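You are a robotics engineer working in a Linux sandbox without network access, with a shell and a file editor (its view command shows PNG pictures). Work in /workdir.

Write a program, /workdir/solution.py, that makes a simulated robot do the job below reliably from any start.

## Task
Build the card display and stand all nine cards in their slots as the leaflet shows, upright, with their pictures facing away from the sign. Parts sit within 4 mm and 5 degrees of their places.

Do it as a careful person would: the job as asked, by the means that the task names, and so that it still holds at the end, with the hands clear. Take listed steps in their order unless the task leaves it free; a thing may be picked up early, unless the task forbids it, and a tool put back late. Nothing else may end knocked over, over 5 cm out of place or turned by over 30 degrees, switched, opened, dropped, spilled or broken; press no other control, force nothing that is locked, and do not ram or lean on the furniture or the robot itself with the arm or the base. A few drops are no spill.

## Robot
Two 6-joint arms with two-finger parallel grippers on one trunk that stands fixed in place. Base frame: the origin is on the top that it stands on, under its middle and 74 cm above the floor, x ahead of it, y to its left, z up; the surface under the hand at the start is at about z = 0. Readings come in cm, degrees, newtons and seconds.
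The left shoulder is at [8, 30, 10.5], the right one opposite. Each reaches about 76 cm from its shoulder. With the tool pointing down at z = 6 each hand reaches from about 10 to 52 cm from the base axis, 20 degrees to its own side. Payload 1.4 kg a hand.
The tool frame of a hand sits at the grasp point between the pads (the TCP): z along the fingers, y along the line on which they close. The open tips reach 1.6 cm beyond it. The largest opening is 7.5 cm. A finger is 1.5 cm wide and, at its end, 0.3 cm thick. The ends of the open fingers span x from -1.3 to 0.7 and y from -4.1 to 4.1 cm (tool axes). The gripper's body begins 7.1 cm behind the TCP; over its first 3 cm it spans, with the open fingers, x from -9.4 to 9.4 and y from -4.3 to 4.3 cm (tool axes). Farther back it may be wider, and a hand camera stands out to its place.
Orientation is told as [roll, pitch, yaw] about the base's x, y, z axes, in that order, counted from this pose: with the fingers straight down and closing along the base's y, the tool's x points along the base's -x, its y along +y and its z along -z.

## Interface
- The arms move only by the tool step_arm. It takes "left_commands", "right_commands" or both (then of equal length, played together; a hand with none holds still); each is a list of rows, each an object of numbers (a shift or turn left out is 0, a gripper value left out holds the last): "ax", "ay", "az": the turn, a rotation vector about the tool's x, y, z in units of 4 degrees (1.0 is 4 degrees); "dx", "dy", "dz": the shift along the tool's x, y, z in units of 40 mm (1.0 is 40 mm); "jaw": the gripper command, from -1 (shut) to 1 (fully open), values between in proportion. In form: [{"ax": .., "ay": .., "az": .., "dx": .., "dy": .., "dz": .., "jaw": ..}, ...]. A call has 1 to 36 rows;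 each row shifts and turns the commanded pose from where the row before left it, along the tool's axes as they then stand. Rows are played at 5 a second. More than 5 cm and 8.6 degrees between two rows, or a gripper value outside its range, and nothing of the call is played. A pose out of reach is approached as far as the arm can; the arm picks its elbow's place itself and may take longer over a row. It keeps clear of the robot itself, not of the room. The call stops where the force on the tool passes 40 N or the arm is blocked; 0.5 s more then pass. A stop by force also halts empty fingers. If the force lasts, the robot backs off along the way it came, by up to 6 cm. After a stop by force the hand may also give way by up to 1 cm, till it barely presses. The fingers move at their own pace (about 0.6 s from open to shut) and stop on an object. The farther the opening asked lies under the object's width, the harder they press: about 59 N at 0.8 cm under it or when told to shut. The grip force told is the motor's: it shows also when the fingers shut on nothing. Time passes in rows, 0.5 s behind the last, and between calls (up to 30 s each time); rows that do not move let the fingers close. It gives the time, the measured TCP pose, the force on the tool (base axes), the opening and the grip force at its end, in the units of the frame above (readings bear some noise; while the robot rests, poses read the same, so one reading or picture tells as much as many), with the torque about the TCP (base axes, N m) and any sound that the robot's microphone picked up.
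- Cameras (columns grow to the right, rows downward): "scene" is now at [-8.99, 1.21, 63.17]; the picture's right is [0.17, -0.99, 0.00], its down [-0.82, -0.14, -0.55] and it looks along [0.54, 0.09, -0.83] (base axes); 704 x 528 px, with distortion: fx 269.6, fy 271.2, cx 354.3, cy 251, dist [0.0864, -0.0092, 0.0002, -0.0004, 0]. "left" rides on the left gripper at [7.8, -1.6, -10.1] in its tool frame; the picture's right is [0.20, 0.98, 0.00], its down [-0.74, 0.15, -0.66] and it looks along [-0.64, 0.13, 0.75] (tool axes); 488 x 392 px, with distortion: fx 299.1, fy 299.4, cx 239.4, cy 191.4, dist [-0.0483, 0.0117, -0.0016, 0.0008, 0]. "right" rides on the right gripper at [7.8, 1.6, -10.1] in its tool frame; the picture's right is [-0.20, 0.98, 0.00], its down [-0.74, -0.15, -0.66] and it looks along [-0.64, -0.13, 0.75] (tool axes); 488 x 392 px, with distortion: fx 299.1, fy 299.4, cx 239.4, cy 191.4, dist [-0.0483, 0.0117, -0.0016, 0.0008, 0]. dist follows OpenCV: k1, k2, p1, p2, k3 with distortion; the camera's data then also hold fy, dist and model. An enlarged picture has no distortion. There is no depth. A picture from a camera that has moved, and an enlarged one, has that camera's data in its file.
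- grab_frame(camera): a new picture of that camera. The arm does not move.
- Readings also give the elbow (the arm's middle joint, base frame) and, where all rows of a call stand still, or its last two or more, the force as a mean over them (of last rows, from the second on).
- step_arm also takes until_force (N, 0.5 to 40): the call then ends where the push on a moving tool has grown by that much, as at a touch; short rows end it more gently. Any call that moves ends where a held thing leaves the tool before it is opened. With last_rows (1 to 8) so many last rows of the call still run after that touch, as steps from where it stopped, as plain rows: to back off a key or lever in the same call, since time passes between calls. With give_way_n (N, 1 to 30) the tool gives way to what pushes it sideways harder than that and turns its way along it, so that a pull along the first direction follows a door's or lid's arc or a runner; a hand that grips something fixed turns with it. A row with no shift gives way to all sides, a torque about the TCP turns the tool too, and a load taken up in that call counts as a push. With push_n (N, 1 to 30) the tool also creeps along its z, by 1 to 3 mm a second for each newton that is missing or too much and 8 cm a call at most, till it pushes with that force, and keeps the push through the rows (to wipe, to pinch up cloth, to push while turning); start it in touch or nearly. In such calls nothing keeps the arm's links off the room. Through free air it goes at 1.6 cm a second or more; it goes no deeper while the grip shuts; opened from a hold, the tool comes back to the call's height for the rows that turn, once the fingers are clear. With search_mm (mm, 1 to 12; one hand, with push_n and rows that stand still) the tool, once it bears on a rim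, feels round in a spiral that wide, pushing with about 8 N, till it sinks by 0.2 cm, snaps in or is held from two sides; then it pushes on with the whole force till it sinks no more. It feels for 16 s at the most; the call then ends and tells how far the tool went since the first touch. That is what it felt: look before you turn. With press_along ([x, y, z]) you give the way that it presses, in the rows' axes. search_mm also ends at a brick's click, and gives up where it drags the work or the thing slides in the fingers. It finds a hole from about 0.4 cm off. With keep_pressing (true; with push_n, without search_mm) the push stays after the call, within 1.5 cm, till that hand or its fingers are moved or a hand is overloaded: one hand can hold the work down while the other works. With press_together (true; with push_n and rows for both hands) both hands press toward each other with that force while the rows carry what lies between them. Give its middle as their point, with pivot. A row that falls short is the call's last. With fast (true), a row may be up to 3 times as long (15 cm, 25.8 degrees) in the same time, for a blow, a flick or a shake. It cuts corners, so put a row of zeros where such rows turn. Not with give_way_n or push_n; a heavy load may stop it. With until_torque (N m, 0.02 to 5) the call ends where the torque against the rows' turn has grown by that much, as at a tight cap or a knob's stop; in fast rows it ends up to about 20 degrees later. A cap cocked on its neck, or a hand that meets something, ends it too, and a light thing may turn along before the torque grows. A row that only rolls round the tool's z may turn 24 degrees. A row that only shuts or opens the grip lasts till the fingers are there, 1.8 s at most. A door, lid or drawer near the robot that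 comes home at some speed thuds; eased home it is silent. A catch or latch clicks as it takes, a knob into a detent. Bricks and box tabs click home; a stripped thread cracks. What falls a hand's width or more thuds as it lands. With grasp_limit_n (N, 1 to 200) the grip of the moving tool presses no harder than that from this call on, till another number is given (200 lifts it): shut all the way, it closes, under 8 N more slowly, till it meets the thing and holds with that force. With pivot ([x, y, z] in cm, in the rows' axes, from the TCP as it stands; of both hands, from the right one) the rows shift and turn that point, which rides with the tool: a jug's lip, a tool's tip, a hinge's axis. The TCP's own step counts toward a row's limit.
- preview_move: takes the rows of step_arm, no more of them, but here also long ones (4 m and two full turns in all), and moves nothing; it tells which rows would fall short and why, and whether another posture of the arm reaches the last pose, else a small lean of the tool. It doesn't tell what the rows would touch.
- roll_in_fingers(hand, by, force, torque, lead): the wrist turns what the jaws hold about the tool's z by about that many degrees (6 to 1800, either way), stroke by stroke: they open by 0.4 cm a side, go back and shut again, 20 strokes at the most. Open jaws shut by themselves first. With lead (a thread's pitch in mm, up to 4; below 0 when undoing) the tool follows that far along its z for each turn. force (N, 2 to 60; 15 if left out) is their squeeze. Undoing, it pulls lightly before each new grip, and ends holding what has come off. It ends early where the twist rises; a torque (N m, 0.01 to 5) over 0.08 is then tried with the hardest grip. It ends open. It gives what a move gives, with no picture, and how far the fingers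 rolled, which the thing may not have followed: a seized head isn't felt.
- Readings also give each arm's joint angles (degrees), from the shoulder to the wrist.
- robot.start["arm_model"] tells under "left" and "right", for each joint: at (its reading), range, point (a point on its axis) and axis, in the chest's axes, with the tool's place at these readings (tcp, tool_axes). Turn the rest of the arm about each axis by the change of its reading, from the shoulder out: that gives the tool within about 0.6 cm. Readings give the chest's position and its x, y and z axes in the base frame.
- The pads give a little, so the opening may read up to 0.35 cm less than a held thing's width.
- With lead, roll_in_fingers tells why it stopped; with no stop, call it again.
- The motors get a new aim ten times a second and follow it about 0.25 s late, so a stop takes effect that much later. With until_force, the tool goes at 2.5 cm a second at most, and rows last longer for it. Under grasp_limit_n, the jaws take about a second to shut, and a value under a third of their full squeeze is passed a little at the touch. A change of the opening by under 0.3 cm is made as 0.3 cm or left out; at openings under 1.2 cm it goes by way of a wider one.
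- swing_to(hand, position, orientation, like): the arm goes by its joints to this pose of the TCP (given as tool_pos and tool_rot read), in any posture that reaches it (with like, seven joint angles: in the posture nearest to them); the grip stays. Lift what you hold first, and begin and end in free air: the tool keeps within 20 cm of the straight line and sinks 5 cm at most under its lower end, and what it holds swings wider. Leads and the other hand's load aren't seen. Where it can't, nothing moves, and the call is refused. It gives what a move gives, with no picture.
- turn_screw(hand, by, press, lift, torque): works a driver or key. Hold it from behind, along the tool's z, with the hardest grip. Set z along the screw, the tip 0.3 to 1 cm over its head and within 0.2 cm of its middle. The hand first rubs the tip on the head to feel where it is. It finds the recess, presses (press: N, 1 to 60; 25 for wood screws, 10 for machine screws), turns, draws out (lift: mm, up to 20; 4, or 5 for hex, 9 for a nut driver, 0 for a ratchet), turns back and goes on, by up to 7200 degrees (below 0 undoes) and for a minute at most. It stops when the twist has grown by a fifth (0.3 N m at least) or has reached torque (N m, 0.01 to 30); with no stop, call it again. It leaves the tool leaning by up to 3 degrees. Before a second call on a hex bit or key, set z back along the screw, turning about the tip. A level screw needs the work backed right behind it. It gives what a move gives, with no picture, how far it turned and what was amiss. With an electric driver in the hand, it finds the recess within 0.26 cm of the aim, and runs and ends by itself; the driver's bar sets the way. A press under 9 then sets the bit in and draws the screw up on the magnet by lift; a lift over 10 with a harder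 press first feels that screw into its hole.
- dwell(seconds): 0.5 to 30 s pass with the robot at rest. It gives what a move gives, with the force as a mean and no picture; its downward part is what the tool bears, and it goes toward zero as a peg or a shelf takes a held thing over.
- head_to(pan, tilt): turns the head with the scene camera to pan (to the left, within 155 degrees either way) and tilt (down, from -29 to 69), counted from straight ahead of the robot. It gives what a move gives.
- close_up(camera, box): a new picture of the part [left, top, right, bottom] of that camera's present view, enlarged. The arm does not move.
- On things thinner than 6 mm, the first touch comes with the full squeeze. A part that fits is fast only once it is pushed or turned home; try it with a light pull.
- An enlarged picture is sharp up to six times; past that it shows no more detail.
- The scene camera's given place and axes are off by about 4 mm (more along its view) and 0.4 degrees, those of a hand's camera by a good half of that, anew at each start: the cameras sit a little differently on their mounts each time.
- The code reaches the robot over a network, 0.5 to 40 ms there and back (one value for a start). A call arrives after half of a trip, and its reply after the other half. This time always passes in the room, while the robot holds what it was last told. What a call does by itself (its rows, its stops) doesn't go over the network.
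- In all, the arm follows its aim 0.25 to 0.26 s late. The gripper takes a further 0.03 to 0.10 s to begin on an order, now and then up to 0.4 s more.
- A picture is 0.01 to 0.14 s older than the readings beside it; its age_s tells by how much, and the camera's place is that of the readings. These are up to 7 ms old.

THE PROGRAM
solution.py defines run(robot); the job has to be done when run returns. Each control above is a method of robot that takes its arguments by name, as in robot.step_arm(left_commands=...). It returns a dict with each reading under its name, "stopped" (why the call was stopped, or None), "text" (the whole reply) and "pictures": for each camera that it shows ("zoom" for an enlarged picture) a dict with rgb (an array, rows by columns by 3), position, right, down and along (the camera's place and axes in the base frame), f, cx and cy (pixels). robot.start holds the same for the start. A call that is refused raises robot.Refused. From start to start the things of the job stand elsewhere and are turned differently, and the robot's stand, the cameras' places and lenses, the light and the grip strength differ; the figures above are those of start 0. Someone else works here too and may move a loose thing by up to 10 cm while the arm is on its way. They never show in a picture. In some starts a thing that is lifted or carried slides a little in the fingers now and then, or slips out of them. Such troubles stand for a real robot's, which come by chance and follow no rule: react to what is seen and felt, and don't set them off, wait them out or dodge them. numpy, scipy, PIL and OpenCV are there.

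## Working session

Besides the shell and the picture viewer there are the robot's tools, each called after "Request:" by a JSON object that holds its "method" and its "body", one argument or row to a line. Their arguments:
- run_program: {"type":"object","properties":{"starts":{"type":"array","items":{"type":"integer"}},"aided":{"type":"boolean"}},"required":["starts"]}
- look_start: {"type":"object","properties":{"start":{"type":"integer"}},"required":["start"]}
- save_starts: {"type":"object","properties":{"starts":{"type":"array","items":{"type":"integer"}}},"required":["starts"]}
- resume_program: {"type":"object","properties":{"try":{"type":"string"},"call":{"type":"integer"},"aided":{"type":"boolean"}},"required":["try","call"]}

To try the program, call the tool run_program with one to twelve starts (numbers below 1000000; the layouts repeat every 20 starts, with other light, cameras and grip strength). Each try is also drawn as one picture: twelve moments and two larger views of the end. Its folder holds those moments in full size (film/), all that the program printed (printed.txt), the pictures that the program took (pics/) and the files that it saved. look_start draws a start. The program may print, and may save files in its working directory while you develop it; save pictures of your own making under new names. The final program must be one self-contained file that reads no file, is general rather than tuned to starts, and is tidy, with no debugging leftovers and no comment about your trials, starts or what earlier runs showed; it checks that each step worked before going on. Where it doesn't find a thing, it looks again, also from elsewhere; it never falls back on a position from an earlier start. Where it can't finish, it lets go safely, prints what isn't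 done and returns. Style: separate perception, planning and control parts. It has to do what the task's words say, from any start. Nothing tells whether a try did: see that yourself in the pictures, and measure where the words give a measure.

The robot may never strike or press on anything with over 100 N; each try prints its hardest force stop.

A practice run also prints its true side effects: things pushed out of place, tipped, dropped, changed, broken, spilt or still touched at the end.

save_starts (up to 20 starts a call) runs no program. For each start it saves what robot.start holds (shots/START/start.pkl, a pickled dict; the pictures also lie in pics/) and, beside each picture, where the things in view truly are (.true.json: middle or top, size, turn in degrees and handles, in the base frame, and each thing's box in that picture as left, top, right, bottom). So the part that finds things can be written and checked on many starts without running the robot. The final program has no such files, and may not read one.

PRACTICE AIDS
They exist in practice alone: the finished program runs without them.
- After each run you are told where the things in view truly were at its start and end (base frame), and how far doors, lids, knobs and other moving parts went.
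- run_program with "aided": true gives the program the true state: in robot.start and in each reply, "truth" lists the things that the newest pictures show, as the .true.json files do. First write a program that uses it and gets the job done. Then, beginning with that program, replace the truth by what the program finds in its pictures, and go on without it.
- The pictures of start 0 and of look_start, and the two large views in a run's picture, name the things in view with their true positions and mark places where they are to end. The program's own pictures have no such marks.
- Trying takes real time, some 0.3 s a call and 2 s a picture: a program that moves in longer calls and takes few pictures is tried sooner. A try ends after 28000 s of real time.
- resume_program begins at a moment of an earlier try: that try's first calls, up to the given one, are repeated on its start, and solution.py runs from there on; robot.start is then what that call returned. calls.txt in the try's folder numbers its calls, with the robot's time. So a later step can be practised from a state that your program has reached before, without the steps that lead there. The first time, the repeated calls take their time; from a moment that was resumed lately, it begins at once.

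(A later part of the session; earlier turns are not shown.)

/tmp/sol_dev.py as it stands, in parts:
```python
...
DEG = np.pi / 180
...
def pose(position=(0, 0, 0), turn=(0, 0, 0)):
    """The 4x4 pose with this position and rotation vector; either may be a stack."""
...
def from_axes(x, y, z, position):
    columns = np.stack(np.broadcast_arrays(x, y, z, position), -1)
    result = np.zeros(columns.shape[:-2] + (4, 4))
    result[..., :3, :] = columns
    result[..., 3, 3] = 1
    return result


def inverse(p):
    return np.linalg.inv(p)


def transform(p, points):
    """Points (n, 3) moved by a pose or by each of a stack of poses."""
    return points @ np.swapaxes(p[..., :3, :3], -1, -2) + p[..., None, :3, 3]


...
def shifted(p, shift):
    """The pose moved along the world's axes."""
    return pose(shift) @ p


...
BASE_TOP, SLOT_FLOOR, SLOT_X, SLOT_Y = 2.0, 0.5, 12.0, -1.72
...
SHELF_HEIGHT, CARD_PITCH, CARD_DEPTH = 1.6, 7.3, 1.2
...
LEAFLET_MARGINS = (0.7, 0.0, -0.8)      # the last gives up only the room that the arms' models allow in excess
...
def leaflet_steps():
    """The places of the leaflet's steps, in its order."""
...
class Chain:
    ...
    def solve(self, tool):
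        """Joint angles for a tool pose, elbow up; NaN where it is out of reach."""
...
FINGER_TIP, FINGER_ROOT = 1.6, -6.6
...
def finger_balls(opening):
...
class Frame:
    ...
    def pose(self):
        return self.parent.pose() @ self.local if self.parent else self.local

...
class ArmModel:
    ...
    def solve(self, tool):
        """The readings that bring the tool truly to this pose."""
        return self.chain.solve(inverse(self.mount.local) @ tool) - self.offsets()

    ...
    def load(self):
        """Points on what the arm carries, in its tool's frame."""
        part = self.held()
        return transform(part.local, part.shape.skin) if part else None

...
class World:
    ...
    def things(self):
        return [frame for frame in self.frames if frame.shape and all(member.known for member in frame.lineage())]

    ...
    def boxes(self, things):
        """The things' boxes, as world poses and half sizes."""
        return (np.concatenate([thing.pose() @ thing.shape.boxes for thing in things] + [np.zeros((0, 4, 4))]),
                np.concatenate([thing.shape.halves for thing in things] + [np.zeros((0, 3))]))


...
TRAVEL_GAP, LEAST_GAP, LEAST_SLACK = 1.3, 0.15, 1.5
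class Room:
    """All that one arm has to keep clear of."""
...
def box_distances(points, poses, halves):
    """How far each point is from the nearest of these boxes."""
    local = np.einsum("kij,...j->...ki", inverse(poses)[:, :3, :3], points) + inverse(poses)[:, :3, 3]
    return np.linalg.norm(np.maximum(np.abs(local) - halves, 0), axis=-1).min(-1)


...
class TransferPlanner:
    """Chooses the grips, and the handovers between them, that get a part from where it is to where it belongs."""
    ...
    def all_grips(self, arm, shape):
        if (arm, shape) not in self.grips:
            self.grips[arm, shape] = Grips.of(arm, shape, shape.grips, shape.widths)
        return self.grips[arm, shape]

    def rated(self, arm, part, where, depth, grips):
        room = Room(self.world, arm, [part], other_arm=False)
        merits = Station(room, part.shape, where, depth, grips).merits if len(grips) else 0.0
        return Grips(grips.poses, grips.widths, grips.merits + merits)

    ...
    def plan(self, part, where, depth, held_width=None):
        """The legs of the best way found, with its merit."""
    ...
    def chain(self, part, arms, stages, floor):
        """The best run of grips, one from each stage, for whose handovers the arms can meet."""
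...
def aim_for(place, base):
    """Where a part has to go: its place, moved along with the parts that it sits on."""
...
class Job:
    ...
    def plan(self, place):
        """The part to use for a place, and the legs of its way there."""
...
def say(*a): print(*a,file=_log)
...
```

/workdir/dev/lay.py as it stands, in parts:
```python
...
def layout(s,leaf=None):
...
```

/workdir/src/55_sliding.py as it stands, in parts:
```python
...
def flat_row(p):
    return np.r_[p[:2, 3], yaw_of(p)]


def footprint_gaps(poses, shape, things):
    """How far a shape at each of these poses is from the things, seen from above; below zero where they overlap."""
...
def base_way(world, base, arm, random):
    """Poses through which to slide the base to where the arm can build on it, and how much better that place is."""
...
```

View /workdir/view/a.png

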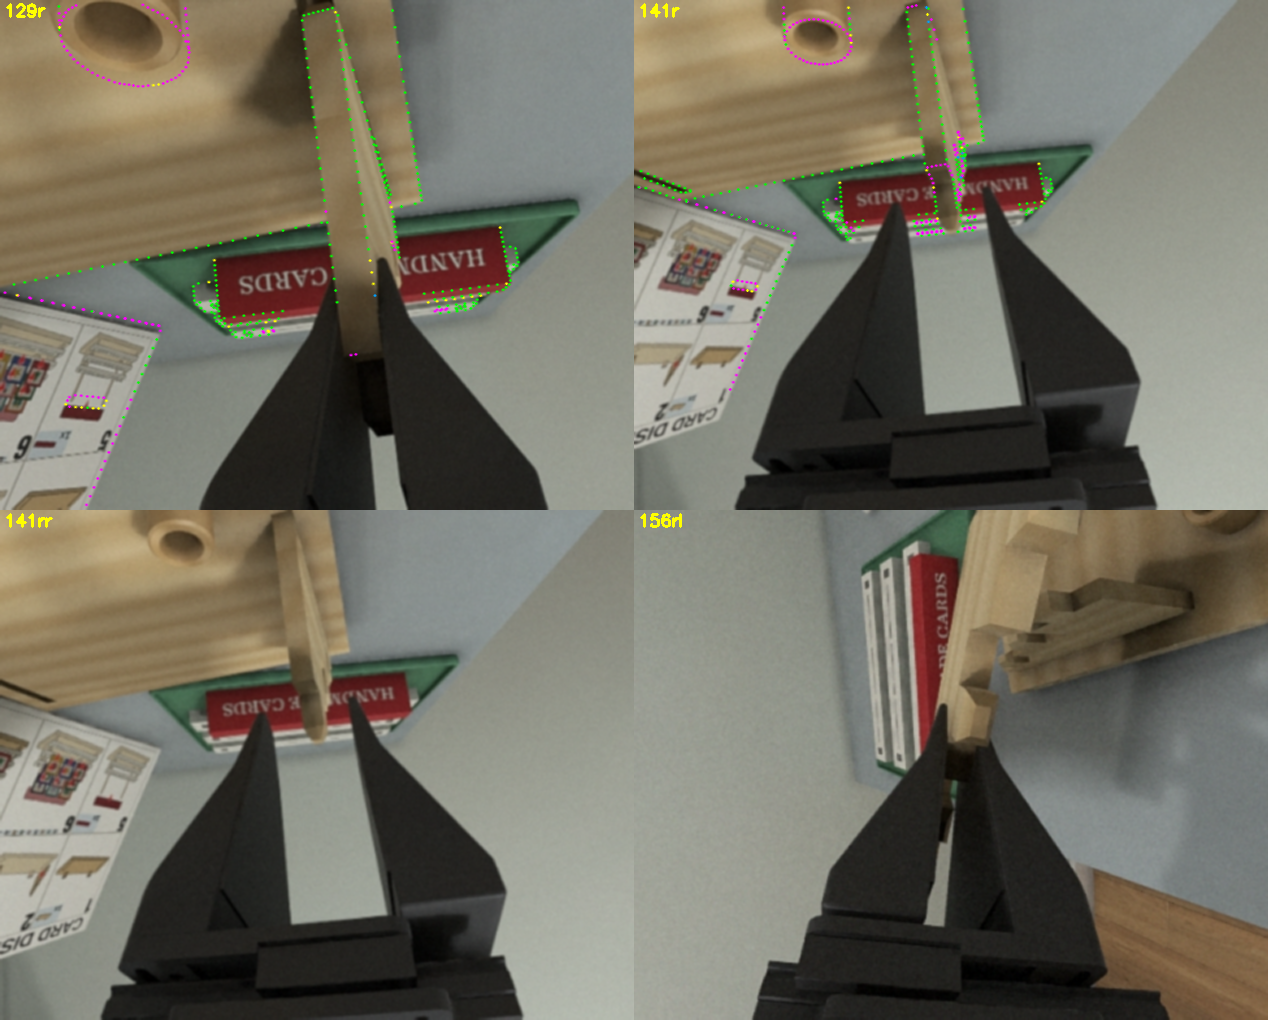

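```bash
cd /workdir; python3 - <<'E'
import cv2,glob,numpy as np
def c(f): 
    im=cv2.imread(f)[60:300,180:520]; im=cv2.resize(im,None,fx=1.3,fy=1.3,interpolation=cv2.INTER_CUBIC); cv2.putText(im,f[5:8]+f[-9:-4],(4,16),0,.55,(0,255,255),2); return im
a=[c(f) for f in sorted(glob.glob('runs/031_start2/film/*'))[0:6] if '02_' not in f]+[c('runs/031_start2/film/11_372s.png')]
b=[c(f) for f in sorted(glob.glob('runs/030_start2/film/*'))[2:8] if '03_' not in f]+[c('runs/030_start2/film/11_379s.png')]
cv2.imwrite('view/a.png',np.vstack([np.hstack(a[:3]),np.hstack(a[3:]),np.hstack(b[:3]),np.hstack(b[3:])]))
E
sed -n 120,146p /workdir/runs/030_start2/calls.txt
```

```text
120 248.1 s step_arm
121 248.1 s grab_frame
122 249.1 s step_arm
123 257.9 s step_arm
124 261.2 s step_arm
125 261.2 s grab_frame
126 264.0 s step_arm
127 264.1 s close_up
128 264.5 s close_up
129 265.8 s step_arm
130 266.9 s step_arm
131 268.0 s step_arm
132 269.2 s step_arm
133 271.1 s step_arm
134 272.9 s step_arm
135 273.8 s step_arm
136 274.8 s step_arm
137 276.3 s step_arm
138 277.3 s step_arm
139 280.2 s step_arm
140 280.3 s grab_frame
141 281.1 s step_arm
142 289.3 s step_arm
143 290.0 s step_arm
144 290.0 s grab_frame
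145 291.1 s step_arm
146 294.1 s step_arm
```

View /workdir/view/a.png

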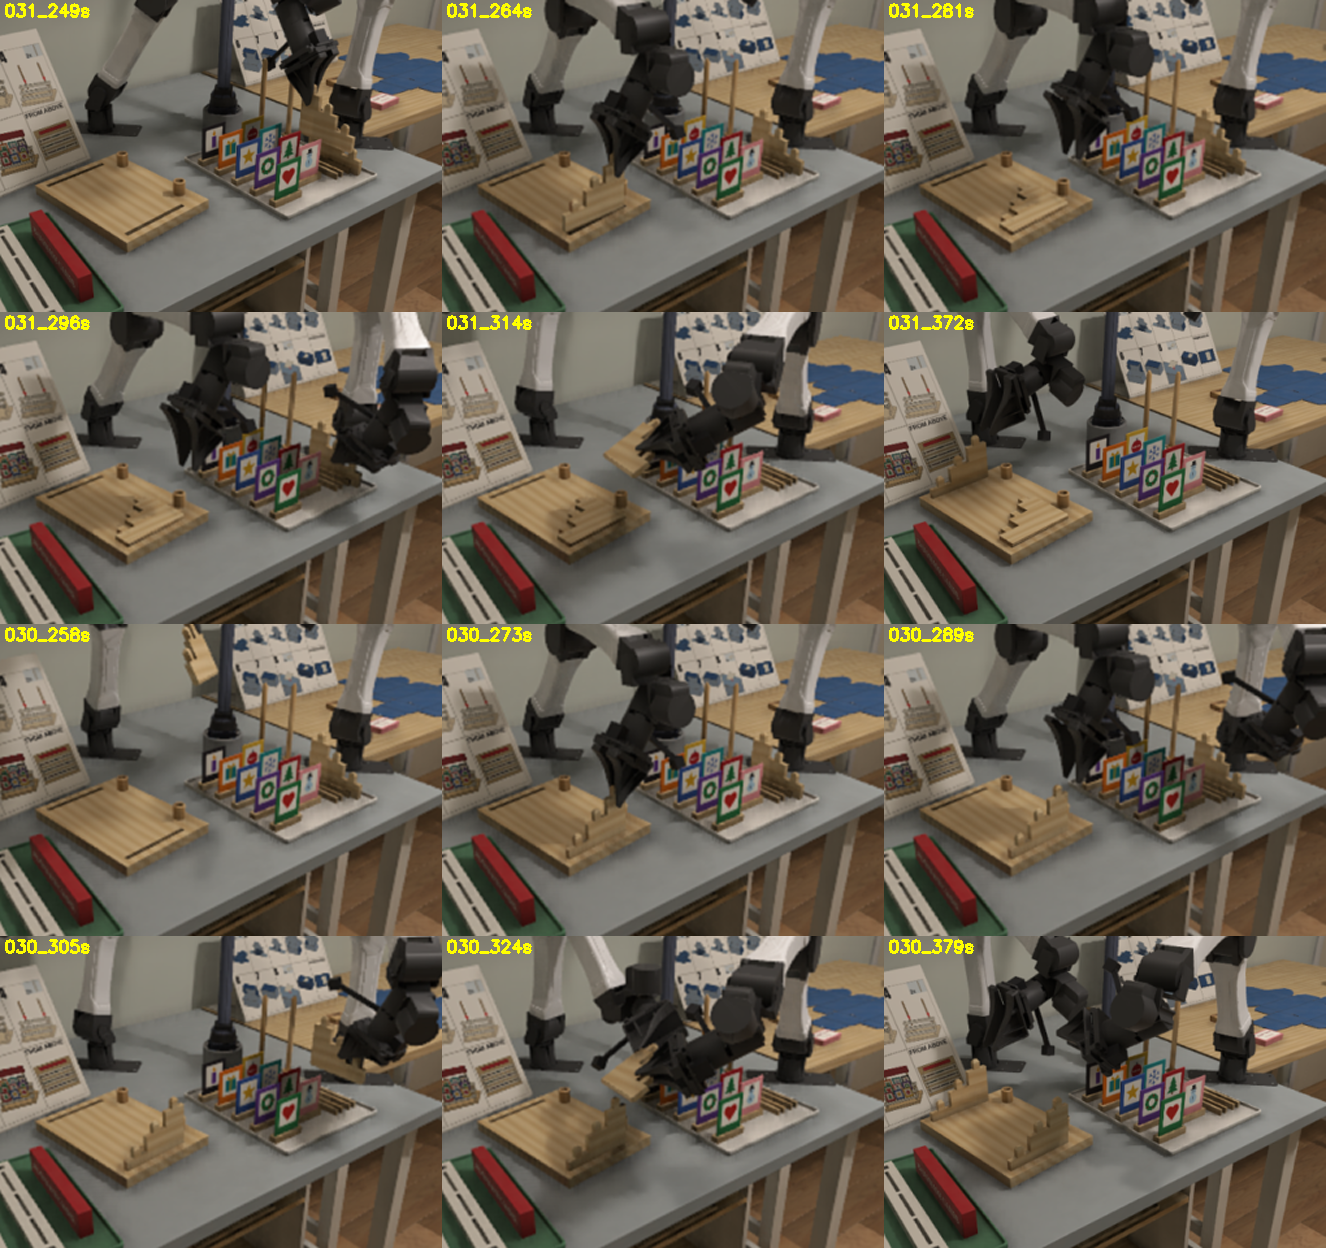

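```bash
cd /workdir
cat dev/t3.py dev/t15.py dev/lay.py; python3 - <<'E'
import json,glob
f=sorted(glob.glob('/workdir/shots/*/pics/*scene*.true.json'))
print(len(f)); print(json.dumps(json.load(open(f[0])))[:1500])
E
```

```text
from lay import *
def lean(g): return np.degrees(np.arctan2(g[0,2]+g[1,2],-g[2,2]))
def whole(s,basepose=None,verbose=True,only=None,leaf=None):
    w,base,tray,mat,P=layout(s,leaf)
    if basepose is not None: base.local=pose([*basepose[:2],0],basepose[2]*DEG*Z)
    if verbose: print('layout',s,np.round(yaw_of(base.local)/DEG),base.local[:2,3])
    tp=TransferPlanner(w,np.random.default_rng(0)); free=list(P.values()); out=[]
    for n,f in P.items():
        if n in PACKED_CARDS: f.name=n+' card'
    for group in leaflet_steps():
        group=sorted(group,key=lambda p:-np.linalg.norm((base.pose()@p.local)[:2,3]-(8,-30)))
        for pl in group:
            t=time.time(); c=[f for f in free if f.name==pl.kind]
            if pl.kind=='shelf': c=c[:1]
            if only and pl.kind not in only and pl.name not in only: part=c[0]
            else:
                res=[tp.plan(f,aim_for(pl,base),pl.depth) for f in c]; k=int(np.argmax([r[0] for r in res])); part=c[k]; m,legs=res[k]; out.append((m,len(legs or [])))
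                if verbose: print('%-13s %5.2f'%(pl.name,m),' > '.join('%s %s %.0f'%(l.arm.hand[0],l.grip[:3,3].round(1).tolist(),lean(l.grip)) for l in legs or []),'%.1fs'%(time.time()-t))
            free.remove(part); part.parent,part.local=base,pl.local; pl.part=part
    return out
if __name__=='__main__':
    a=list(map(float,sys.argv[1:])); whole(int(a[0]),a[1:] or None)
from lay import *
for s in range(10):
    w,base,tray,mat,P=layout(s); R=w.arms['right']; rnd=np.random.default_rng(0)
    base.local=base_way(w,base,R,rnd)[0][-1]
    for k,n in enumerate(('side0','side1')): P[n].parent,P[n].local=base,pose([24*k-12,SLOT_Y,.5])
    leaf=w.frames[-1]; tp=TransferPlanner(w,rnd); out=[]
    for m in (.7,.2,-.3,-.8,-9):
        leaf.shape.margin=m
        f=P['shelf0']; g=tp.rated(R,f,f.pose(),0,tp.all_grips(R,f.shape)); out.append('%5.2f(%d)'%(g.merits.max(),np.isfinite(g.merits).sum()))
    k=g.merits.argmax()
    print(s,flat_row(base.local)/[1,1,DEG],f.pose()[:2,3],*out,g.poses[k][:3,3])
from tools import *
def truth(s):
    T={}
    for c in('scene','left','right'):
        for t in json.load(open(f'/workdir/shots/{s}/pics/000_{c}.true.json'))['things']:
            T[(t['name'],tuple(t['centre']))]=t
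    return lambda n:[pose([*t['centre'][:2],0],[0,0,t['yaw']*DEG]) for k,t in sorted(T.items()) if k[0]==n]
LEAF={0:(48.2,-46,129.3),1:(55.4,-47.6,128.4),2:(41.3,-39.8,144.6),3:(50.1,-46,144.3),4:(51,-50,139.5),5:(45.1,-44,142),6:(54.6,-49.3,140.5),7:(50.9,-42.3,133.5),8:(50.8,-44.4,126.2),9:(45.9,-44.6,135)}
def layout(s,leaf=None):
    leaf=leaf or LEAF.get(s,(50,-47,143))
    d=pickle.load(open(f'/workdir/shots/{s}/start.pkl','rb'));g=truth(s)
    w=World(d);sp=spread(.05,.5,.1,.02)
    base=w.add('base',None,g('display base')[0],sp,base_shape())
    tray=w.add('tray',None,g('red tree card')[0],sp,white_tray_shape())
    P={}
    for (x,y),c in zip(CARD_HOLDERS,PACKED_CARDS): P[c]=w.add(c,tray,pose([x,y,.7]),sp,card_shape(c))
    for k,(x,y) in enumerate(SIDE_HOLDERS): P['side%d'%k]=w.add('side',tray,pose([x,y,.5]),sp,side_shape())
    for k,(x,y) in enumerate(POST_HOLDERS): P['post%d'%k]=w.add('post',tray,pose([x,y,.5]),sp,post_shape())
    mat=w.add('mat',None,g('card shelf')[1],sp,green_tray_shape())
    for k,y in enumerate(SHELF_PLACES): P['shelf%d'%k]=w.add('shelf',mat,pose([0,y,.5]),sp,shelf_shape())
    P['sign']=w.add('sign',mat,pose([0,SIGN_PLACE,.5]),sp,sign_shape())
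    for n,f in P.items(): f.depth=1.25 if n[:4]=='side' else 2.95 if n[:4]=='post' else 0 if n[:4] in('shel','sign') else 1.05
    w.add('leaflet',None,pose([*leaf[:2],0],[0,0,leaf[2]*DEG]),sp,leaflet_shape())
    return w,base,tray,mat,P
def steps():
    S=[('side0',pose([-12,SLOT_Y,.5]),2,2.5),('side1',pose([12,SLOT_Y,.5]),2,2.5)]
    S+=[('shelf%d'%k,pose([0,SLOT_Y+(k-1)*4.5,.5+STEP_TOPS[k]]),1.5,3) for k in range(3)]
    S+=[('post%d'%k,pose([(2*k-1)*8.5,7.6,2]),3.6,3.6) for k in range(2)]
    S+=[('sign',pose([0,7.6,19.5]),1.5,3)]
    for r in (2,1,0):
        for c in range(3): S.append((LEAFLET[r][c],pose([(c-1)*7.3,SLOT_Y+(r-1)*4.5,.5+STEP_TOPS[r]+.4]),1.8,1.8))
    return S
20
{"time_s": 0.0, "things": [{"name": "display base", "centre": [45.8, -7.0, 2.5], "size": [28.0, 20.0, 5.0], "yaw": -123.0, "tilt": 0, "foot_top_z": [0.0, 5.0], "box": [356, 174, 476, 268]}, {"name": "stepped side", "centre": [22.7, 22.2, 6.2], "size": [0.9, 13.5, 11.4], "yaw": 135.0, "tilt": 0, "foot_top_z": [0.5, 11.9], "box": [281, 246, 311, 291]}, {"name": "sign post", "centre": [10.5, 9.3, 10.5], "size": [1.2, 1.2, 20.0], "yaw": 135.0, "tilt": 0, "foot_top_z": [0.5, 20.5], "box": [324, 285, 337, 324]}, {"name": "stepped side", "centre": [19.9, 25.1, 6.2], "size": [0.9, 13.5, 11.4], "yaw": 135.0, "tilt": 0, "foot_top_z": [0.5, 11.9], "box": [266, 253, 297, 300]}, {"name": "sign post", "centre": [10.7, 15.6, 10.5], "size": [1.2, 1.2, 20.0], "yaw": 135.0, "tilt": 0, "foot_top_z": [0.5, 20.5], "box": [290, 279, 311, 319]}, {"name": "display sign", "centre": [61.2, -25.2, 2.8], "size": [21.0, 2.2, 4.5], "yaw": -127.0, "tilt": 0, "foot_top_z": [0.5, 5.0], "box": [444, 158, 515, 205]}, {"name": "card shelf", "centre": [76.5, -36.7, 1.3], "size": [27.0, 3.6, 1.6], "yaw": -127.0, "tilt": 0, "foot_top_z":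 [0.5, 2.1], "box": [469, 135, 526, 165]}, {"name": "red tree card", "centre": [24.9, 15.1, 5.0], "size": [6.4, 0.2, 8.5], "yaw": 135.0, "tilt": 0, "foot_top_z": [0.7, 9.2], "box": [310, 243, 335, 272]}, {"name": "blue star card", "centre": [29.3, 7.0, 5.0], "size": [6.4, 0.2, 8.5], "yaw": 135.0, "tilt": 0, "foot_top_z": [0.7, 9.2], "box": [347, 233, 368, 262]}, {"name": "yellow ba
```

```bash
cd /workdir; cat >> src/55_sliding.py <<'E'


RAKE_POINT, RAKE_PIVOT, RAKE_DEPTHS = 9.0, 6.8, (0.8, 1.2)     # a shelf that is pushed at one end turns near the other


def rake_stroke(world, arm, part, random, tries=6000):
    """Tool poses that hook shut fingertips behind a shelf's near end and swing it towards the arm, and where it ends."""
    now = part.pose()
    end, face = np.sign(transform(inverse(now), arm.chain.foot[None])[0, :2])
    pivot, hook = transform(now, np.array([(-end * RAKE_PIVOT, 0, 0), (end * RAKE_POINT, -face * 1.8, SHELF_HEIGHT)]))
    swings = pose(pivot, np.outer(np.arange(0, 33, 1.5) * DEG * end * face, Z)) @ pose(-pivot)
    loose = [thing for thing in world.things() if thing.shape.weight and thing is not part]
    gaps = footprint_gaps(swings @ now, part.shape, loose)
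    swings = swings[:max(3, int(np.cumprod(gaps > min(gaps[0] - 0.1, 3.0)).sum()))]
    depths = random.uniform(*RAKE_DEPTHS, tries)
    tools = (pose(hook - np.outer(depths, Z), np.c_[random.uniform(-1.1, 1.1, (tries, 2)), np.zeros(tries)])
             @ pose(turn=np.outer(random.uniform(-np.pi, np.pi, tries), Z)) @ from_axes(-X, Y, -Z, FINGER_TIP * Z))
    fine = arm.chain.slack(arm.solve(shifted(tools, 2 * Z - face * now[:3, 1]))) > 3
    tools, depths, fingers = tools[fine][:400], depths[fine][:400], finger_balls(0.0)
    offsets, clear = np.zeros(len(tools)), np.zeros(len(tools), bool)
    while not clear.all() and offsets.max() < 3:
        offsets += 0.15 * ~clear
        hooks = shifted(tools, np.outer(offsets, -face * now[:3, 1]))
        clear = (box_distances(transform(hooks, fingers[:, :3]), *world.boxes([part])) - fingers[:, 3]).min(1) > 0.3
    if not clear.any():
        return None, None
    shifts = transform(swings, hook[None])[:, 0] - hook
    ways = pose(np.vstack([3 * Z, shifts]))[:, None] @ hooks[clear]
    postures = arm.solve(ways)
    slack, gaps = arm.chain.slack(postures).min(0), np.full(clear.sum(), -9.0)
    room = Room(world, arm, [part], other_arm=False)
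    gaps[slack > 3] = room.gaps(postures[::3, slack > 3].reshape(-1, 6), 0.0).reshape(len(postures[::3]), -1).min(0)
    merits = depths[clear] - offsets[clear] - 0.15 / np.maximum(gaps, 0.01) - 3 / np.clip(slack, 1, 15)
    say('rake',clear.sum(),(gaps>LEAST_GAP).sum(),'depth %.2f off %.2f gap %.2f slack %.1f'%tuple(v[merits.argmax()] for v in (depths[clear],offsets[clear],gaps,slack)),'swing',1.5*len(swings),hooks[clear][merits.argmax()][:3,2])  # dbg
    return (ways[1:, merits.argmax()], swings[-1] @ now) if gaps[merits.argmax()] > LEAST_GAP else (None, None)
E
cat > dev/t19.py <<'E'
from lay import *
for s in map(int,sys.argv[1:]):
    w,base,tray,mat,P=layout(s); R=w.arms['right']; rnd=np.random.default_rng(0)
    base.local=base_way(w,base,R,rnd)[0][-1]
    for k,n in enumerate(('side0','side1')): P[n].parent,P[n].local=base,pose([24*k-12,SLOT_Y,.5])
    leaf=w.frames[-1]; tp=TransferPlanner(w,rnd); st=leaflet_steps()
    for k,n in enumerate(('side0','side1')): st[0][k].part=P[n]
    print('layout',s)
    for k in range(3):
        f=P['shelf%d'%k]; pl=st[1+k][0]
        for it in range(3):
            out=[]
            for m in LEAFLET_MARGINS:
                leaf.shape.margin=m
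                g=tp.rated(R,f,f.pose(),0,tp.all_grips(R,f.shape)); mm,legs=tp.plan(f,aim_for(pl,base),pl.depth); out.append('%5.2f(%d) %5.2f/%d'%(g.merits.max(),np.isfinite(g.merits).sum(),mm,len(legs or [])))
                if mm>-3: break
            print(' ',k,it,flat_row(f.pose())/[1,1,DEG],*out)
            if mm>-3 or k==0: break
            for m in LEAFLET_MARGINS:
                leaf.shape.margin=m
                way,to=rake_stroke(w,R,f,rnd)
                if way is not None: break
            if way is None: print('   no rake'); break
            f.local=inverse(mat.pose())@to
        f.parent,f.local=base,pl.local; pl.part=f
E
cd dev; time python3 t19.py 0 1 2 3 4 5 6 7 8 9
```

```text
layout 0
  0 0 [  66.03  -28.83 -127.  ]  -inf(0)  -inf/0  -inf(0)  -inf/0 -2.47(7) -6.53/3
  1 0 [  71.3  -32.8 -127. ]  -inf(0)  -inf/0  -inf(0)  -inf/0  -inf(0)  -inf/0
rake 155 2 depth 0.87 off 3.00 gap 0.46 slack 15.7 swing 4.5 [ 0.58 -0.43 -0.69]
  1 1 [  71.02  -32.58 -130.  ]  -inf(0)  -inf/0  -inf(0)  -inf/0  -inf(0)  -inf/0
rake 173 2 depth 0.93 off 2.70 gap 0.28 slack 31.8 swing 4.5 [ 0.71 -0.05 -0.7 ]
  1 2 [  70.75  -32.34 -133.  ]  -inf(0)  -inf/0  -inf(0)  -inf/0  -inf(0)  -inf/0
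rake 173 0 depth 0.87 off 2.55 gap 0.13 slack 31.4 swing 4.5 [ 0.72 -0.07 -0.69]
rake 189 15 depth 0.85 off 2.25 gap 0.54 slack 8.9 swing 4.5 [ 0.51 -0.25 -0.82]
  2 0 [  76.57  -36.77 -127.  ]  -inf(0)  -inf/0  -inf(0)  -inf/0  -inf(0)  -inf/0
rake 22 0 depth 0.92 off 3.00 gap -4.05 slack 11.1 swing 33.0 [ 0.65 -0.34 -0.68]
rake 27 0 depth 1.16 off 2.70 gap -9.00 slack -90.0 swing 33.0 [ 0.67 -0.08 -0.74]
rake 30 0 depth 1.07 off 3.00 gap -9.00 slack 1.2 swing 33.0 [ 0.77  0.15 -0.61]
   no rake
layout 1
  0 0 [  65.38  -25.2  -138.  ] -1.38(27) -1.76/1
  1 0 [  69.8  -30.1 -138. ] -2.42(1) -3.32/1 -2.27(4) -2.66/1
  2 0 [  74.22  -35.   -138.  ]  -inf(0)  -inf/0  -inf(0)  -inf/0  -inf(0)  -inf/0
rake 156 0 depth 0.82 off 1.50 gap -3.94 slack 16.0 swing 33.0 [ 0.67  0.38 -0.64]
rake 172 0 depth 1.17 off 1.35 gap -6.61 slack 7.1 swing 33.0 [ 0.65  0.73 -0.23]
rake 157 0 depth 0.82 off 2.70 gap 0.09 slack 23.7 swing 33.0 [ 0.82 -0.09 -0.57]
   no rake
layout 2
  0 0 [  65.16  -25.74 -140.  ] -2.68(5) -6.53/3 -1.38(42) -1.76/1
  1 0 [  69.4  -30.8 -140. ]  -inf(0)  -inf/0  -inf(0)  -inf/0 -2.38(9) -2.78/1
  2 0 [  73.64  -35.86 -140.  ]  -inf(0)  -inf/0  -inf(0)  -inf/0  -inf(0)  -inf/0
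rake 175 0 depth 1.19 off 1.35 gap -5.60 slack 8.3 swing 33.0 [ 0.75  0.65 -0.16]
rake 178 0 depth 1.08 off 1.20 gap -6.82 slack 8.3 swing 33.0 [ 0.64  0.74 -0.21]
rake 167 0 depth 1.16 off 1.35 gap -7.23 slack 12.7 swing 33.0 [ 0.67  0.72 -0.19]
   no rake
layout 3
  0 0 [  63.72  -27.27 -131.  ] -1.38(50) -1.76/1
  1 0 [  68.7  -31.6 -131. ] -1.72(11) -2.74/1
  2 0 [  73.68  -35.93 -131.  ]  -inf(0)  -inf/0  -inf(0)  -inf/0  -inf(0)  -inf/0
rake 120 0 depth 0.81 off 2.55 gap 0.01 slack 6.3 swing 33.0 [ 0.75  0.05 -0.66]
rake 111 0 depth 0.94 off 2.10 gap 0.14 slack 11.3 swing 33.0 [ 0.56 -0.19 -0.8 ]
rake 121 0 depth 0.90 off 2.10 gap -3.01 slack 13.8 swing 33.0 [ 0.68  0.63 -0.39]
   no rake
layout 4
  0 0 [  64.68  -27.4  -138.  ] -1.38(48) -1.76/1
  1 0 [  69.1  -32.3 -138. ] -1.39(20) -1.99/1
  2 0 [  73.52  -37.2  -138.  ]  -inf(0)  -inf/0  -inf(0)  -inf/0 -4.81(1) -8.84/3
rake 157 3 depth 0.81 off 2.40 gap 0.33 slack 15.4 swing 33.0 [ 0.7  -0.18 -0.69]
  2 1 [  71.88  -33.89 -169.5 ] -1.24(27) -1.64/1
layout 5
  0 0 [  63.68  -26.8  -138.  ] -1.35(53) -1.73/1
  1 0 [  68.1  -31.7 -138. ] -1.57(18) -1.99/1
  2 0 [  72.52  -36.6  -138.  ]  -inf(0)  -inf/0  -inf(0)  -inf/0  -inf(0)  -inf/0
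rake 159 0 depth 0.96 off 1.95 gap 0.06 slack 22.8 swing 33.0 [ 0.64  0.05 -0.76]
rake 161 1 depth 0.82 off 2.25 gap 0.15 slack 23.8 swing 33.0 [ 0.54 -0.31 -0.78]
  2 1 [  70.88  -33.29 -169.5 ] -1.24(31) -1.64/1
layout 6
  0 0 [  66.24  -28.1  -142.  ] -1.38(36) -1.76/1
  1 0 [  70.3  -33.3 -142. ] -1.41(10) -2.03/1
  2 0 [  74.36  -38.5  -142.  ]  -inf(0)  -inf/0  -inf(0)  -inf/0  -inf(0)  -inf/0
rake 146 1 depth 0.81 off 2.25 gap 0.22 slack 14.7 swing 33.0 [ 0.75  0.05 -0.66]
  2 1 [  72.97  -35.08 -173.5 ] -1.39(24) -1.79/1
layout 7
  0 0 [  65.32  -28.95 -136.  ]  -inf(0)  -inf/0  -inf(0)  -inf/0 -1.80(8) -2.41/1
  1 0 [  69.9  -33.7 -136. ]  -inf(0)  -inf/0  -inf(0)  -inf/0  -inf(0)  -inf/0
rake 203 0 depth 0.99 off 1.05 gap -4.90 slack 10.7 swing 4.5 [ 0.66  0.73 -0.18]
rake 202 1 depth 0.99 off 2.70 gap 0.23 slack 35.2 swing 4.5 [ 0.6  -0.29 -0.74]
  1 1 [  69.66  -33.44 -139.  ]  -inf(0)  -inf/0  -inf(0)  -inf/0  -inf(0)  -inf/0
rake 203 0 depth 1.16 off 1.05 gap -5.60 slack 14.7 swing 4.5 [ 0.56  0.63 -0.55]
rake 203 4 depth 0.91 off 2.70 gap 0.35 slack 35.7 swing 4.5 [ 0.62 -0.31 -0.72]
  1 2 [  69.43  -33.16 -142.  ]  -inf(0)  -inf/0  -inf(0)  -inf/0 -2.86(1) -6.80/3
rake 219 0 depth 1.19 off 1.05 gap -4.90 slack 11.5 swing 4.5 [ 0.64  0.72 -0.25]
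rake 201 6 depth 1.04 off 2.25 gap 0.28 slack 33.0 swing 4.5 [ 0.54 -0.24 -0.8 ]
  2 0 [  74.48  -38.45 -136.  ]  -inf(0)  -inf/0  -inf(0)  -inf/0  -inf(0)  -inf/0
rake 121 0 depth 1.07 off 2.25 gap -5.60 slack 17.3 swing 33.0 [ 0.71  0.29 -0.64]
rake 121 0 depth 1.01 off 1.95 gap -5.60 slack 13.5 swing 33.0 [ 0.71  0.59 -0.37]
rake 124 0 depth 0.81 off 1.95 gap -4.79 slack 11.3 swing 33.0 [ 0.73  0.36 -0.58]
   no rake
layout 8
  0 0 [  63.03  -28.23 -135.  ]  -inf(0)  -inf/0  -inf(0)  -inf/0 -1.38(27) -2.09/1
  1 0 [  67.7  -32.9 -135. ]  -inf(0)  -inf/0  -inf(0)  -inf/0  -inf(0)  -inf/0
rake 212 0 depth 1.20 off 1.35 gap -5.60 slack 13.7 swing 4.5 [ 0.58  0.73 -0.37]
rake 218 3 depth 1.01 off 2.55 gap 0.26 slack 16.8 swing 4.5 [ 0.66 -0.14 -0.74]
  1 1 [  67.45  -32.64 -138.  ]  -inf(0)  -inf/0  -inf(0)  -inf/0 -3.07(1) -7.05/3
rake 213 0 depth 0.83 off 3.00 gap 0.04 slack 39.0 swing 4.5 [ 0.59 -0.46 -0.66]
rake 227 7 depth 0.81 off 2.25 gap 0.50 slack 11.3 swing 4.5 [ 0.61 -0.24 -0.75]
  1 2 [  67.22  -32.37 -141.  ]  -inf(0)  -inf/0  -inf(0)  -inf/0 -3.03(2) -7.04/3
rake 234 3 depth 0.87 off 1.95 gap 0.15 slack 12.5 swing 4.5 [ 0.55 -0.17 -0.82]
  2 0 [  72.37  -37.57 -135.  ]  -inf(0)  -inf/0  -inf(0)  -inf/0  -inf(0)  -inf/0
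rake 143 0 depth 1.19 off 1.80 gap -7.27 slack 10.5 swing 33.0 [ 0.67  0.72 -0.19]
rake 161 0 depth 1.14 off 1.95 gap -6.80 slack 9.4 swing 33.0 [ 0.64  0.74 -0.21]
rake 147 0 depth 1.05 off 1.80 gap -8.70 slack 9.6 swing 33.0 [ 0.69  0.72 -0.07]
   no rake
layout 9
  0 0 [  65.73  -27.03 -143.  ] -1.38(45) -1.79/1
  1 0 [  69.7  -32.3 -143. ]  -inf(0)  -inf/0 -2.27(10) -2.66/1
  2 0 [  73.67  -37.57 -143.  ]  -inf(0)  -inf/0  -inf(0)  -inf/0  -inf(0)  -inf/0
rake 163 0 depth 1.18 off 1.20 gap -8.41 slack 10.7 swing 33.0 [ 0.67  0.73 -0.11]
rake 160 0 depth 1.02 off 1.20 gap -7.14 slack 11.2 swing 33.0 [ 0.63  0.75 -0.18]
rake 170 0 depth 0.83 off 2.40 gap 0.03 slack 24.5 swing 33.0 [ 0.64 -0.25 -0.73]
   no rake
real	0m39.741s
user	1m10.203s
sys	0m0.518s
```

```bash
cd /workdir; python3 - <<'E'
s=open('src/55_sliding.py').read()
i=s.index('RAKE_POINT, RAKE_PIVOT')
s=s[:i]+'''RAKE_POINT, RAKE_PIVOT = 10.5, 6.6       # a shelf that is pushed at one end turns about a point near the other


def rake_stroke(world, arm, part, random, tries=20000):
    """Tool poses that hook shut fingertips behind a shelf's near end and swing it towards the arm, and where it ends."""
    now, fingers = part.pose(), finger_balls(0.0)
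    end, face = np.sign(transform(inverse(now), arm.chain.foot[None])[0, :2])
    pivot, hook = transform(now, np.array([(-end * RAKE_PIVOT, 0, 0), (end * RAKE_POINT, -face * 1.8, SHELF_HEIGHT)]))
    swings = pose(pivot, np.outer(np.arange(0, 31, 1.5) * DEG * end * face, Z)) @ pose(-pivot)
    loose = [thing for thing in world.things() if thing.shape.weight and thing is not part]
    free = footprint_gaps(swings @ now @ pose(1.4 * face * Y), part.shape, loose) > 1.6
    swings, behind = swings[:int(np.cumprod(free).sum())], -face * now[:3, 1]
    tools = (pose(hook, np.c_[random.uniform(-0.8, 0.8, (tries, 2)), np.zeros(tries)])
             @ pose(turn=np.outer(random.uniform(-np.pi, np.pi, tries), Z)) @ from_axes(-X, Y, -Z, FINGER_TIP * Z))
    tools = tools[arm.chain.slack(arm.solve(shifted(tools, 2 * Z + 2 * behind))) > 3][:500]
    if len(swings) < 5 or not len(tools):
        return None, None
    depths = random.uniform(0.55, 1.1, len(tools))
    lowest = (transform(tools, fingers[:, :3])[..., 2] - fingers[:, 3]).min(1)
    tools, offsets = shifted(tools, np.outer(hook[2] - depths - lowest, Z)), np.zeros(len(tools))
    for _ in range(20):
        hooks = shifted(tools, np.outer(offsets, behind))
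        offsets += 0.15 * ((box_distances(transform(hooks, fingers[:, :3]), *world.boxes([part])) - fingers[:, 3]).min(1) < 0.25)
    ways = pose(np.vstack([2 * Z, transform(swings, hook[None])[:, 0] - hook]))[:, None] @ hooks
    postures = arm.solve(ways)
    slack, gaps = arm.chain.slack(postures).min(0), np.full(len(hooks), -9.0)
    fine, room = (slack > 2) & (offsets < 2.9), Room(world, arm, [part], other_arm=False)
    gaps[fine] = np.min([room.gaps(each[fine], 0.0) for each in postures[1::3]], axis=0)
    merits = np.where(gaps > LEAST_GAP, 2 * depths - offsets - 0.15 / np.maximum(gaps, 0.1) - 3 / np.clip(slack, 1, 15), -np.inf)
    say('rake',len(hooks),(gaps>LEAST_GAP).sum(),'depth %.2f off %.2f gap %.2f slack %.1f'%tuple(v[merits.argmax()] for v in (depths,offsets,gaps,slack)),'swing',1.5*len(swings),hooks[merits.argmax()][:3,2])  # dbg
    return (ways[1:, merits.argmax()], swings[-1] @ now) if np.isfinite(merits).any() else (None, None)
'''
open('src/55_sliding.py','w').write(s)
E
cd dev; time python3 t19.py 0 1 2 3 4 5 6 7 8 9
```

```text
layout 0
  0 0 [  66.03  -28.83 -127.  ]  -inf(0)  -inf/0  -inf(0)  -inf/0 -2.47(7) -6.53/3
  1 0 [  71.3  -32.8 -127. ]  -inf(0)  -inf/0  -inf(0)  -inf/0  -inf(0)  -inf/0
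rake 500 10 depth 0.67 off 1.95 gap 0.52 slack 33.5 swing 21.0 [ 0.7  -0.21 -0.68]
  1 1 [  69.77  -31.17 -146.5 ] -3.17(1) -7.12/3 -2.27(14) -2.71/1
  2 0 [  76.57  -36.77 -127.  ]  -inf(0)  -inf/0  -inf(0)  -inf/0  -inf(0)  -inf/0
rake 231 0 depth 0.84 off 3.00 gap -9.00 slack -0.8 swing 31.5 [ 0.58 -0.65 -0.48]
rake 232 0 depth 0.97 off 2.85 gap -3.05 slack 6.2 swing 31.5 [ 0.68 -0.44 -0.59]
rake 257 0 depth 0.89 off 3.00 gap -9.00 slack 3.5 swing 31.5 [ 0.7   0.16 -0.7 ]
   no rake
layout 1
  0 0 [  65.38  -25.2  -138.  ] -1.38(27) -1.76/1
  1 0 [  69.8  -30.1 -138. ] -2.42(1) -3.32/1 -2.27(4) -2.66/1
  2 0 [  74.22  -35.   -138.  ]  -inf(0)  -inf/0  -inf(0)  -inf/0  -inf(0)  -inf/0
rake 500 26 depth 0.60 off 1.80 gap 0.30 slack 31.4 swing 31.5 [ 0.68 -0.15 -0.72]
  2 1 [  72.67  -31.96 -168.  ] -1.39(24) -1.79/1
layout 2
  0 0 [  65.16  -25.74 -140.  ] -2.68(5) -6.53/3 -1.38(42) -1.76/1
  1 0 [  69.4  -30.8 -140. ]  -inf(0)  -inf/0  -inf(0)  -inf/0 -2.38(9) -2.78/1
  2 0 [  73.64  -35.86 -140.  ]  -inf(0)  -inf/0  -inf(0)  -inf/0  -inf(0)  -inf/0
rake 500 0 depth 0.89 off 1.80 gap -2.24 slack 27.5 swing 31.5 [ 0.6  -0.09 -0.79]
rake 500 0 depth 0.86 off 2.25 gap -0.97 slack 18.6 swing 31.5 [ 0.56 -0.55 -0.62]
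rake 500 30 depth 0.57 off 1.50 gap 0.43 slack 30.0 swing 31.5 [ 0.68 -0.13 -0.72]
  2 1 [  72.2   -32.76 -170.  ] -2.17(5) -3.69/1 -1.60(17) -2.18/1
layout 3
  0 0 [  63.72  -27.27 -131.  ] -1.38(50) -1.76/1
  1 0 [  68.7  -31.6 -131. ] -1.72(11) -2.74/1
  2 0 [  73.68  -35.93 -131.  ]  -inf(0)  -inf/0  -inf(0)  -inf/0  -inf(0)  -inf/0
rake 500 88 depth 0.71 off 1.35 gap 0.47 slack 9.7 swing 31.5 [ 0.57 -0.08 -0.81]
  2 1 [  71.77  -33.1  -161.  ] -1.30(27) -1.69/1
layout 4
  0 0 [  64.68  -27.4  -138.  ] -1.38(48) -1.76/1
  1 0 [  69.1  -32.3 -138. ] -1.39(20) -1.99/1
  2 0 [  73.52  -37.2  -138.  ]  -inf(0)  -inf/0  -inf(0)  -inf/0 -4.81(1) -8.84/3
rake 500 136 depth 0.84 off 1.35 gap 0.31 slack 16.6 swing 31.5 [ 0.62  0.04 -0.78]
  2 1 [  71.97  -34.16 -168.  ] -1.24(27) -1.64/1
layout 5
  0 0 [  63.68  -26.8  -138.  ] -1.35(53) -1.73/1
  1 0 [  68.1  -31.7 -138. ] -1.57(18) -1.99/1
  2 0 [  72.52  -36.6  -138.  ]  -inf(0)  -inf/0  -inf(0)  -inf/0  -inf(0)  -inf/0
rake 500 67 depth 0.62 off 1.65 gap 0.42 slack 13.7 swing 31.5 [ 0.51 -0.38 -0.77]
  2 1 [  70.97  -33.56 -168.  ] -1.24(31) -1.64/1
layout 6
  0 0 [  66.24  -28.1  -142.  ] -1.38(36) -1.76/1
  1 0 [  70.3  -33.3 -142. ] -1.41(10) -2.03/1
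  2 0 [  74.36  -38.5  -142.  ]  -inf(0)  -inf/0  -inf(0)  -inf/0  -inf(0)  -inf/0
rake 500 90 depth 0.65 off 1.50 gap 0.59 slack 22.9 swing 31.5 [ 0.69 -0.19 -0.7 ]
  2 1 [  73.03  -35.36 -172.  ] -1.39(24) -1.79/1
layout 7
  0 0 [  65.32  -28.95 -136.  ]  -inf(0)  -inf/0  -inf(0)  -inf/0 -1.80(8) -2.41/1
  1 0 [  69.9  -33.7 -136. ]  -inf(0)  -inf/0  -inf(0)  -inf/0  -inf(0)  -inf/0
rake 500 0 depth 0.60 off 1.65 gap -3.47 slack 20.8 swing 21.0 [ 0.65 -0.07 -0.76]
rake 500 12 depth 0.84 off 2.10 gap 0.38 slack 35.6 swing 21.0 [ 0.58 -0.43 -0.69]
  1 1 [  68.64  -31.85 -155.5 ]  -inf(0)  -inf/0 -2.03(7) -2.69/1
  2 0 [  74.48  -38.45 -136.  ]  -inf(0)  -inf/0  -inf(0)  -inf/0  -inf(0)  -inf/0
rake 500 0 depth 0.72 off 2.25 gap -4.14 slack 12.6 swing 31.5 [ 0.62 -0.46 -0.64]
rake 500 0 depth 0.83 off 2.10 gap -3.46 slack 17.9 swing 31.5 [ 0.62 -0.21 -0.75]
rake 500 0 depth 0.78 off 3.00 gap -9.00 slack 24.6 swing 31.5 [ 0.62 -0.48 -0.63]
   no rake
layout 8
  0 0 [  63.03  -28.23 -135.  ]  -inf(0)  -inf/0  -inf(0)  -inf/0 -1.38(27) -2.09/1
  1 0 [  67.7  -32.9 -135. ]  -inf(0)  -inf/0  -inf(0)  -inf/0  -inf(0)  -inf/0
rake 500 2 depth 0.67 off 2.25 gap 0.31 slack 15.9 swing 21.0 [ 0.63 -0.46 -0.63]
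  1 1 [  66.41  -31.07 -154.5 ] -3.43(1) -4.34/1 -1.39(7) -2.30/1
  2 0 [  72.37  -37.57 -135.  ]  -inf(0)  -inf/0  -inf(0)  -inf/0  -inf(0)  -inf/0
rake 500 0 depth 0.93 off 3.00 gap -9.00 slack 14.6 swing 31.5 [ 0.53 -0.59 -0.61]
rake 500 0 depth 1.07 off 2.10 gap -3.75 slack 25.0 swing 31.5 [ 0.71 -0.04 -0.7 ]
rake 500 0 depth 1.06 off 1.65 gap -3.12 slack 15.6 swing 31.5 [ 0.59 -0.03 -0.81]
   no rake
layout 9
  0 0 [  65.73  -27.03 -143.  ] -1.38(45) -1.79/1
  1 0 [  69.7  -32.3 -143. ]  -inf(0)  -inf/0 -2.27(10) -2.66/1
  2 0 [  73.67  -37.57 -143.  ]  -inf(0)  -inf/0  -inf(0)  -inf/0  -inf(0)  -inf/0
rake 500 8 depth 0.61 off 1.95 gap 0.29 slack 34.2 swing 31.5 [ 0.64 -0.45 -0.62]
  2 1 [  72.39  -34.4  -173.  ] -1.39(20) -1.79/1
real	0m38.346s
user	1m8.651s
sys	0m0.368s
```

```bash
cd /workdir/dev; cat > t20.py <<'E'
from lay import *
for s in map(int,sys.argv[1:]):
    w,base,tray,mat,P=layout(s); R=w.arms['right']; rnd=np.random.default_rng(0)
    base.local=base_way(w,base,R,rnd)[0][-1]
    for k,n in enumerate(('side0','side1')): P[n].parent,P[n].local=base,pose([24*k-12,SLOT_Y,.5])
    leaf=w.frames[-1]; tp=TransferPlanner(w,rnd); leaf.shape.margin=0
    for k in (0,1): P['shelf%d'%k].known=False
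    m0=mat.local; c=transform(m0,np.array([[0,-2.75,0]]))[0]; f=P['shelf2']; res=[]
    print('layout',s,flat_row(m0)/[1,1,DEG],flat_row(base.local)/[1,1,DEG],'gaps leaf %.1f base %.1f'%(footprint_gaps(m0,mat.shape,[leaf]),footprint_gaps(m0,mat.shape,[base])))
    for rot in (0,-10,-18,-25):
        row=[]
        for a in range(45,226,30):
            mat.local=pose(c+4.2*np.array([np.cos(a*DEG),np.sin(a*DEG),0]),rot*DEG*Z)@pose(-c)@m0
            g=tp.rated(R,f,f.pose(),0,tp.all_grips(R,f.shape))
            row.append('%5.1f(%2d)L%4.1f B%4.1f|'%(g.merits.max(),np.isfinite(g.merits).sum(),footprint_gaps(mat.local,mat.shape,[leaf]),footprint_gaps(mat.local,mat.shape,[base])))
        print('%3d'%rot,*row)
E
time python3 t20.py 0 2 7 8
```

```text
layout 0 [  71.3  -32.8 -127. ] [ 40.95 -15.54  52.52] gaps leaf 8.1 base 11.2
  0  -inf( 0)L12.3 B11.7|  -inf( 0)L11.5 B 9.6|  -inf( 0)L 9.8 B 7.8|  -inf( 0)L 7.7 B 7.0|  -inf( 0)L 5.7 B 7.3|  -inf( 0)L 4.3 B 8.6|  -inf( 0)L 3.9 B10.6|
-10  -inf( 0)L13.7 B 9.4|  -inf( 0)L12.9 B 7.2|  -inf( 0)L11.3 B 5.5|  -inf( 0)L 9.1 B 4.7|  -inf( 0)L 7.1 B 5.0|  -inf( 0)L 5.7 B 6.3|  -inf( 0)L 5.4 B 8.3|
-18  -inf( 0)L13.2 B 7.6|  -inf( 0)L12.4 B 5.5|  -inf( 0)L10.7 B 3.8|  -inf( 0)L 8.6 B 2.9|  -inf( 0)L 6.6 B 3.2|  -inf( 0)L 5.2 B 4.5|  -inf( 0)L 4.8 B 6.5|
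-25  -inf( 0)L11.5 B 6.4|  -inf( 0)L10.7 B 4.2|  -inf( 0)L 9.1 B 2.5|  -inf( 0)L 6.9 B 1.6|  -inf( 0)L 4.9 B 1.9|  -inf( 0)L 3.5 B 3.2|  -inf( 0)L 3.1 B 5.3|
layout 2 [  69.4  -30.8 -140. ] [ 41.   -16.38  51.51] gaps leaf 6.6 base 5.1
  0  -inf( 0)L10.8 B 5.5|  -inf( 0)L10.1 B 3.4|  -inf( 0)L 8.4 B 1.7|  -inf( 0)L 6.3 B 0.9|  -inf( 0)L 4.2 B 1.2|  -inf( 0)L 2.8 B 2.6|  -inf( 0)L 2.4 B 4.6|
-10  -inf( 0)L 8.3 B 3.5|  -inf( 0)L 7.5 B 1.3|  -inf( 0)L 6.3 B-0.4|  -inf( 0)L 4.3 B-1.2|  -inf( 0)L 2.1 B-0.8|  -inf( 0)L 0.4 B 0.5|  -inf( 0)L 0.2 B 2.5|
-18  -inf( 0)L 6.8 B 2.2|  -2.9( 1)L 6.6 B 0.0|  -2.5( 8)L 5.3 B-1.7|  -2.2( 8)L 3.4 B-2.5|  -2.9( 2)L 1.2 B-2.2|  -inf( 0)L-0.6 B-0.8|  -inf( 0)L-1.5 B 1.2|
-25  -2.8( 4)L 6.3 B 1.3|  -2.1(13)L 6.1 B-0.8|  -1.9(22)L 4.9 B-2.5|  -1.8(25)L 2.9 B-3.3|  -1.9(16)L 0.7 B-3.0|  -2.4( 3)L-1.1 B-1.7|  -inf( 0)L-2.0 B 0.4|
layout 7 [  69.9  -33.7 -136. ] [ 40.25 -12.02  58.88] gaps leaf 4.2 base 9.7
  0  -inf( 0)L 8.4 B10.7|  -inf( 0)L 7.8 B 8.6|  -inf( 0)L 6.2 B 6.7|  -inf( 0)L 4.1 B 5.7|  -inf( 0)L 2.0 B 6.0|  -inf( 0)L 0.5 B 7.5|  -inf( 0)L-0.0 B 9.7|
-10  -inf( 0)L 6.0 B 8.8|  -inf( 0)L 5.4 B 6.7|  -inf( 0)L 3.8 B 4.8|  -inf( 0)L 1.7 B 3.8|  -inf( 0)L-0.4 B 3.8|  -inf( 0)L-1.9 B 4.9|  -inf( 0)L-2.4 B 7.1|
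-18  -inf( 0)L 4.3 B 7.7|  -inf( 0)L 3.7 B 5.5|  -inf( 0)L 2.2 B 3.6|  -inf( 0)L 0.0 B 2.6|  -inf( 0)L-2.0 B 2.6|  -inf( 0)L-3.5 B 3.8|  -inf( 0)L-4.0 B 5.7|
-25  -inf( 0)L 3.2 B 6.9|  -inf( 0)L 2.6 B 4.8|  -inf( 0)L 1.0 B 2.9|  -inf( 0)L-1.1 B 1.8|  -inf( 0)L-3.2 B 1.9|  -inf( 0)L-4.7 B 3.0|  -inf( 0)L-5.2 B 4.9|
layout 8 [  67.7  -32.9 -135. ] [ 39.97 -11.32  60.7 ] gaps leaf 3.2 base 8.1
  0  -inf( 0)L 7.3 B 8.9|  -inf( 0)L 6.4 B 6.7|  -inf( 0)L 4.7 B 4.8|  -inf( 0)L 2.5 B 3.9|  -inf( 0)L 0.5 B 4.5|  -inf( 0)L-0.7 B 6.0|  -inf( 0)L-1.0 B 8.1|
-10  -inf( 0)L 8.4 B 7.0|  -inf( 0)L 7.5 B 4.8|  -inf( 0)L 5.8 B 2.9|  -inf( 0)L 3.6 B 1.8|  -inf( 0)L 1.6 B 2.0|  -inf( 0)L 0.4 B 3.8|  -inf( 0)L 0.1 B 5.9|
-18  -inf( 0)L 6.4 B 5.9|  -inf( 0)L 5.5 B 3.7|  -inf( 0)L 3.8 B 1.8|  -inf( 0)L 1.6 B 0.7|  -inf( 0)L-0.4 B 0.7|  -inf( 0)L-1.7 B 1.7|  -inf( 0)L-1.9 B 3.8|
-25  -inf( 0)L 4.9 B 5.2|  -inf( 0)L 4.0 B 3.0|  -inf( 0)L 2.2 B 1.1|  -inf( 0)L 0.1 B-0.0|  -inf( 0)L-1.9 B-0.1|  -inf( 0)L-3.2 B 1.0|  -inf( 0)L-3.4 B 2.9|
real	0m10.789s
user	0m18.068s
sys	0m0.431s
```

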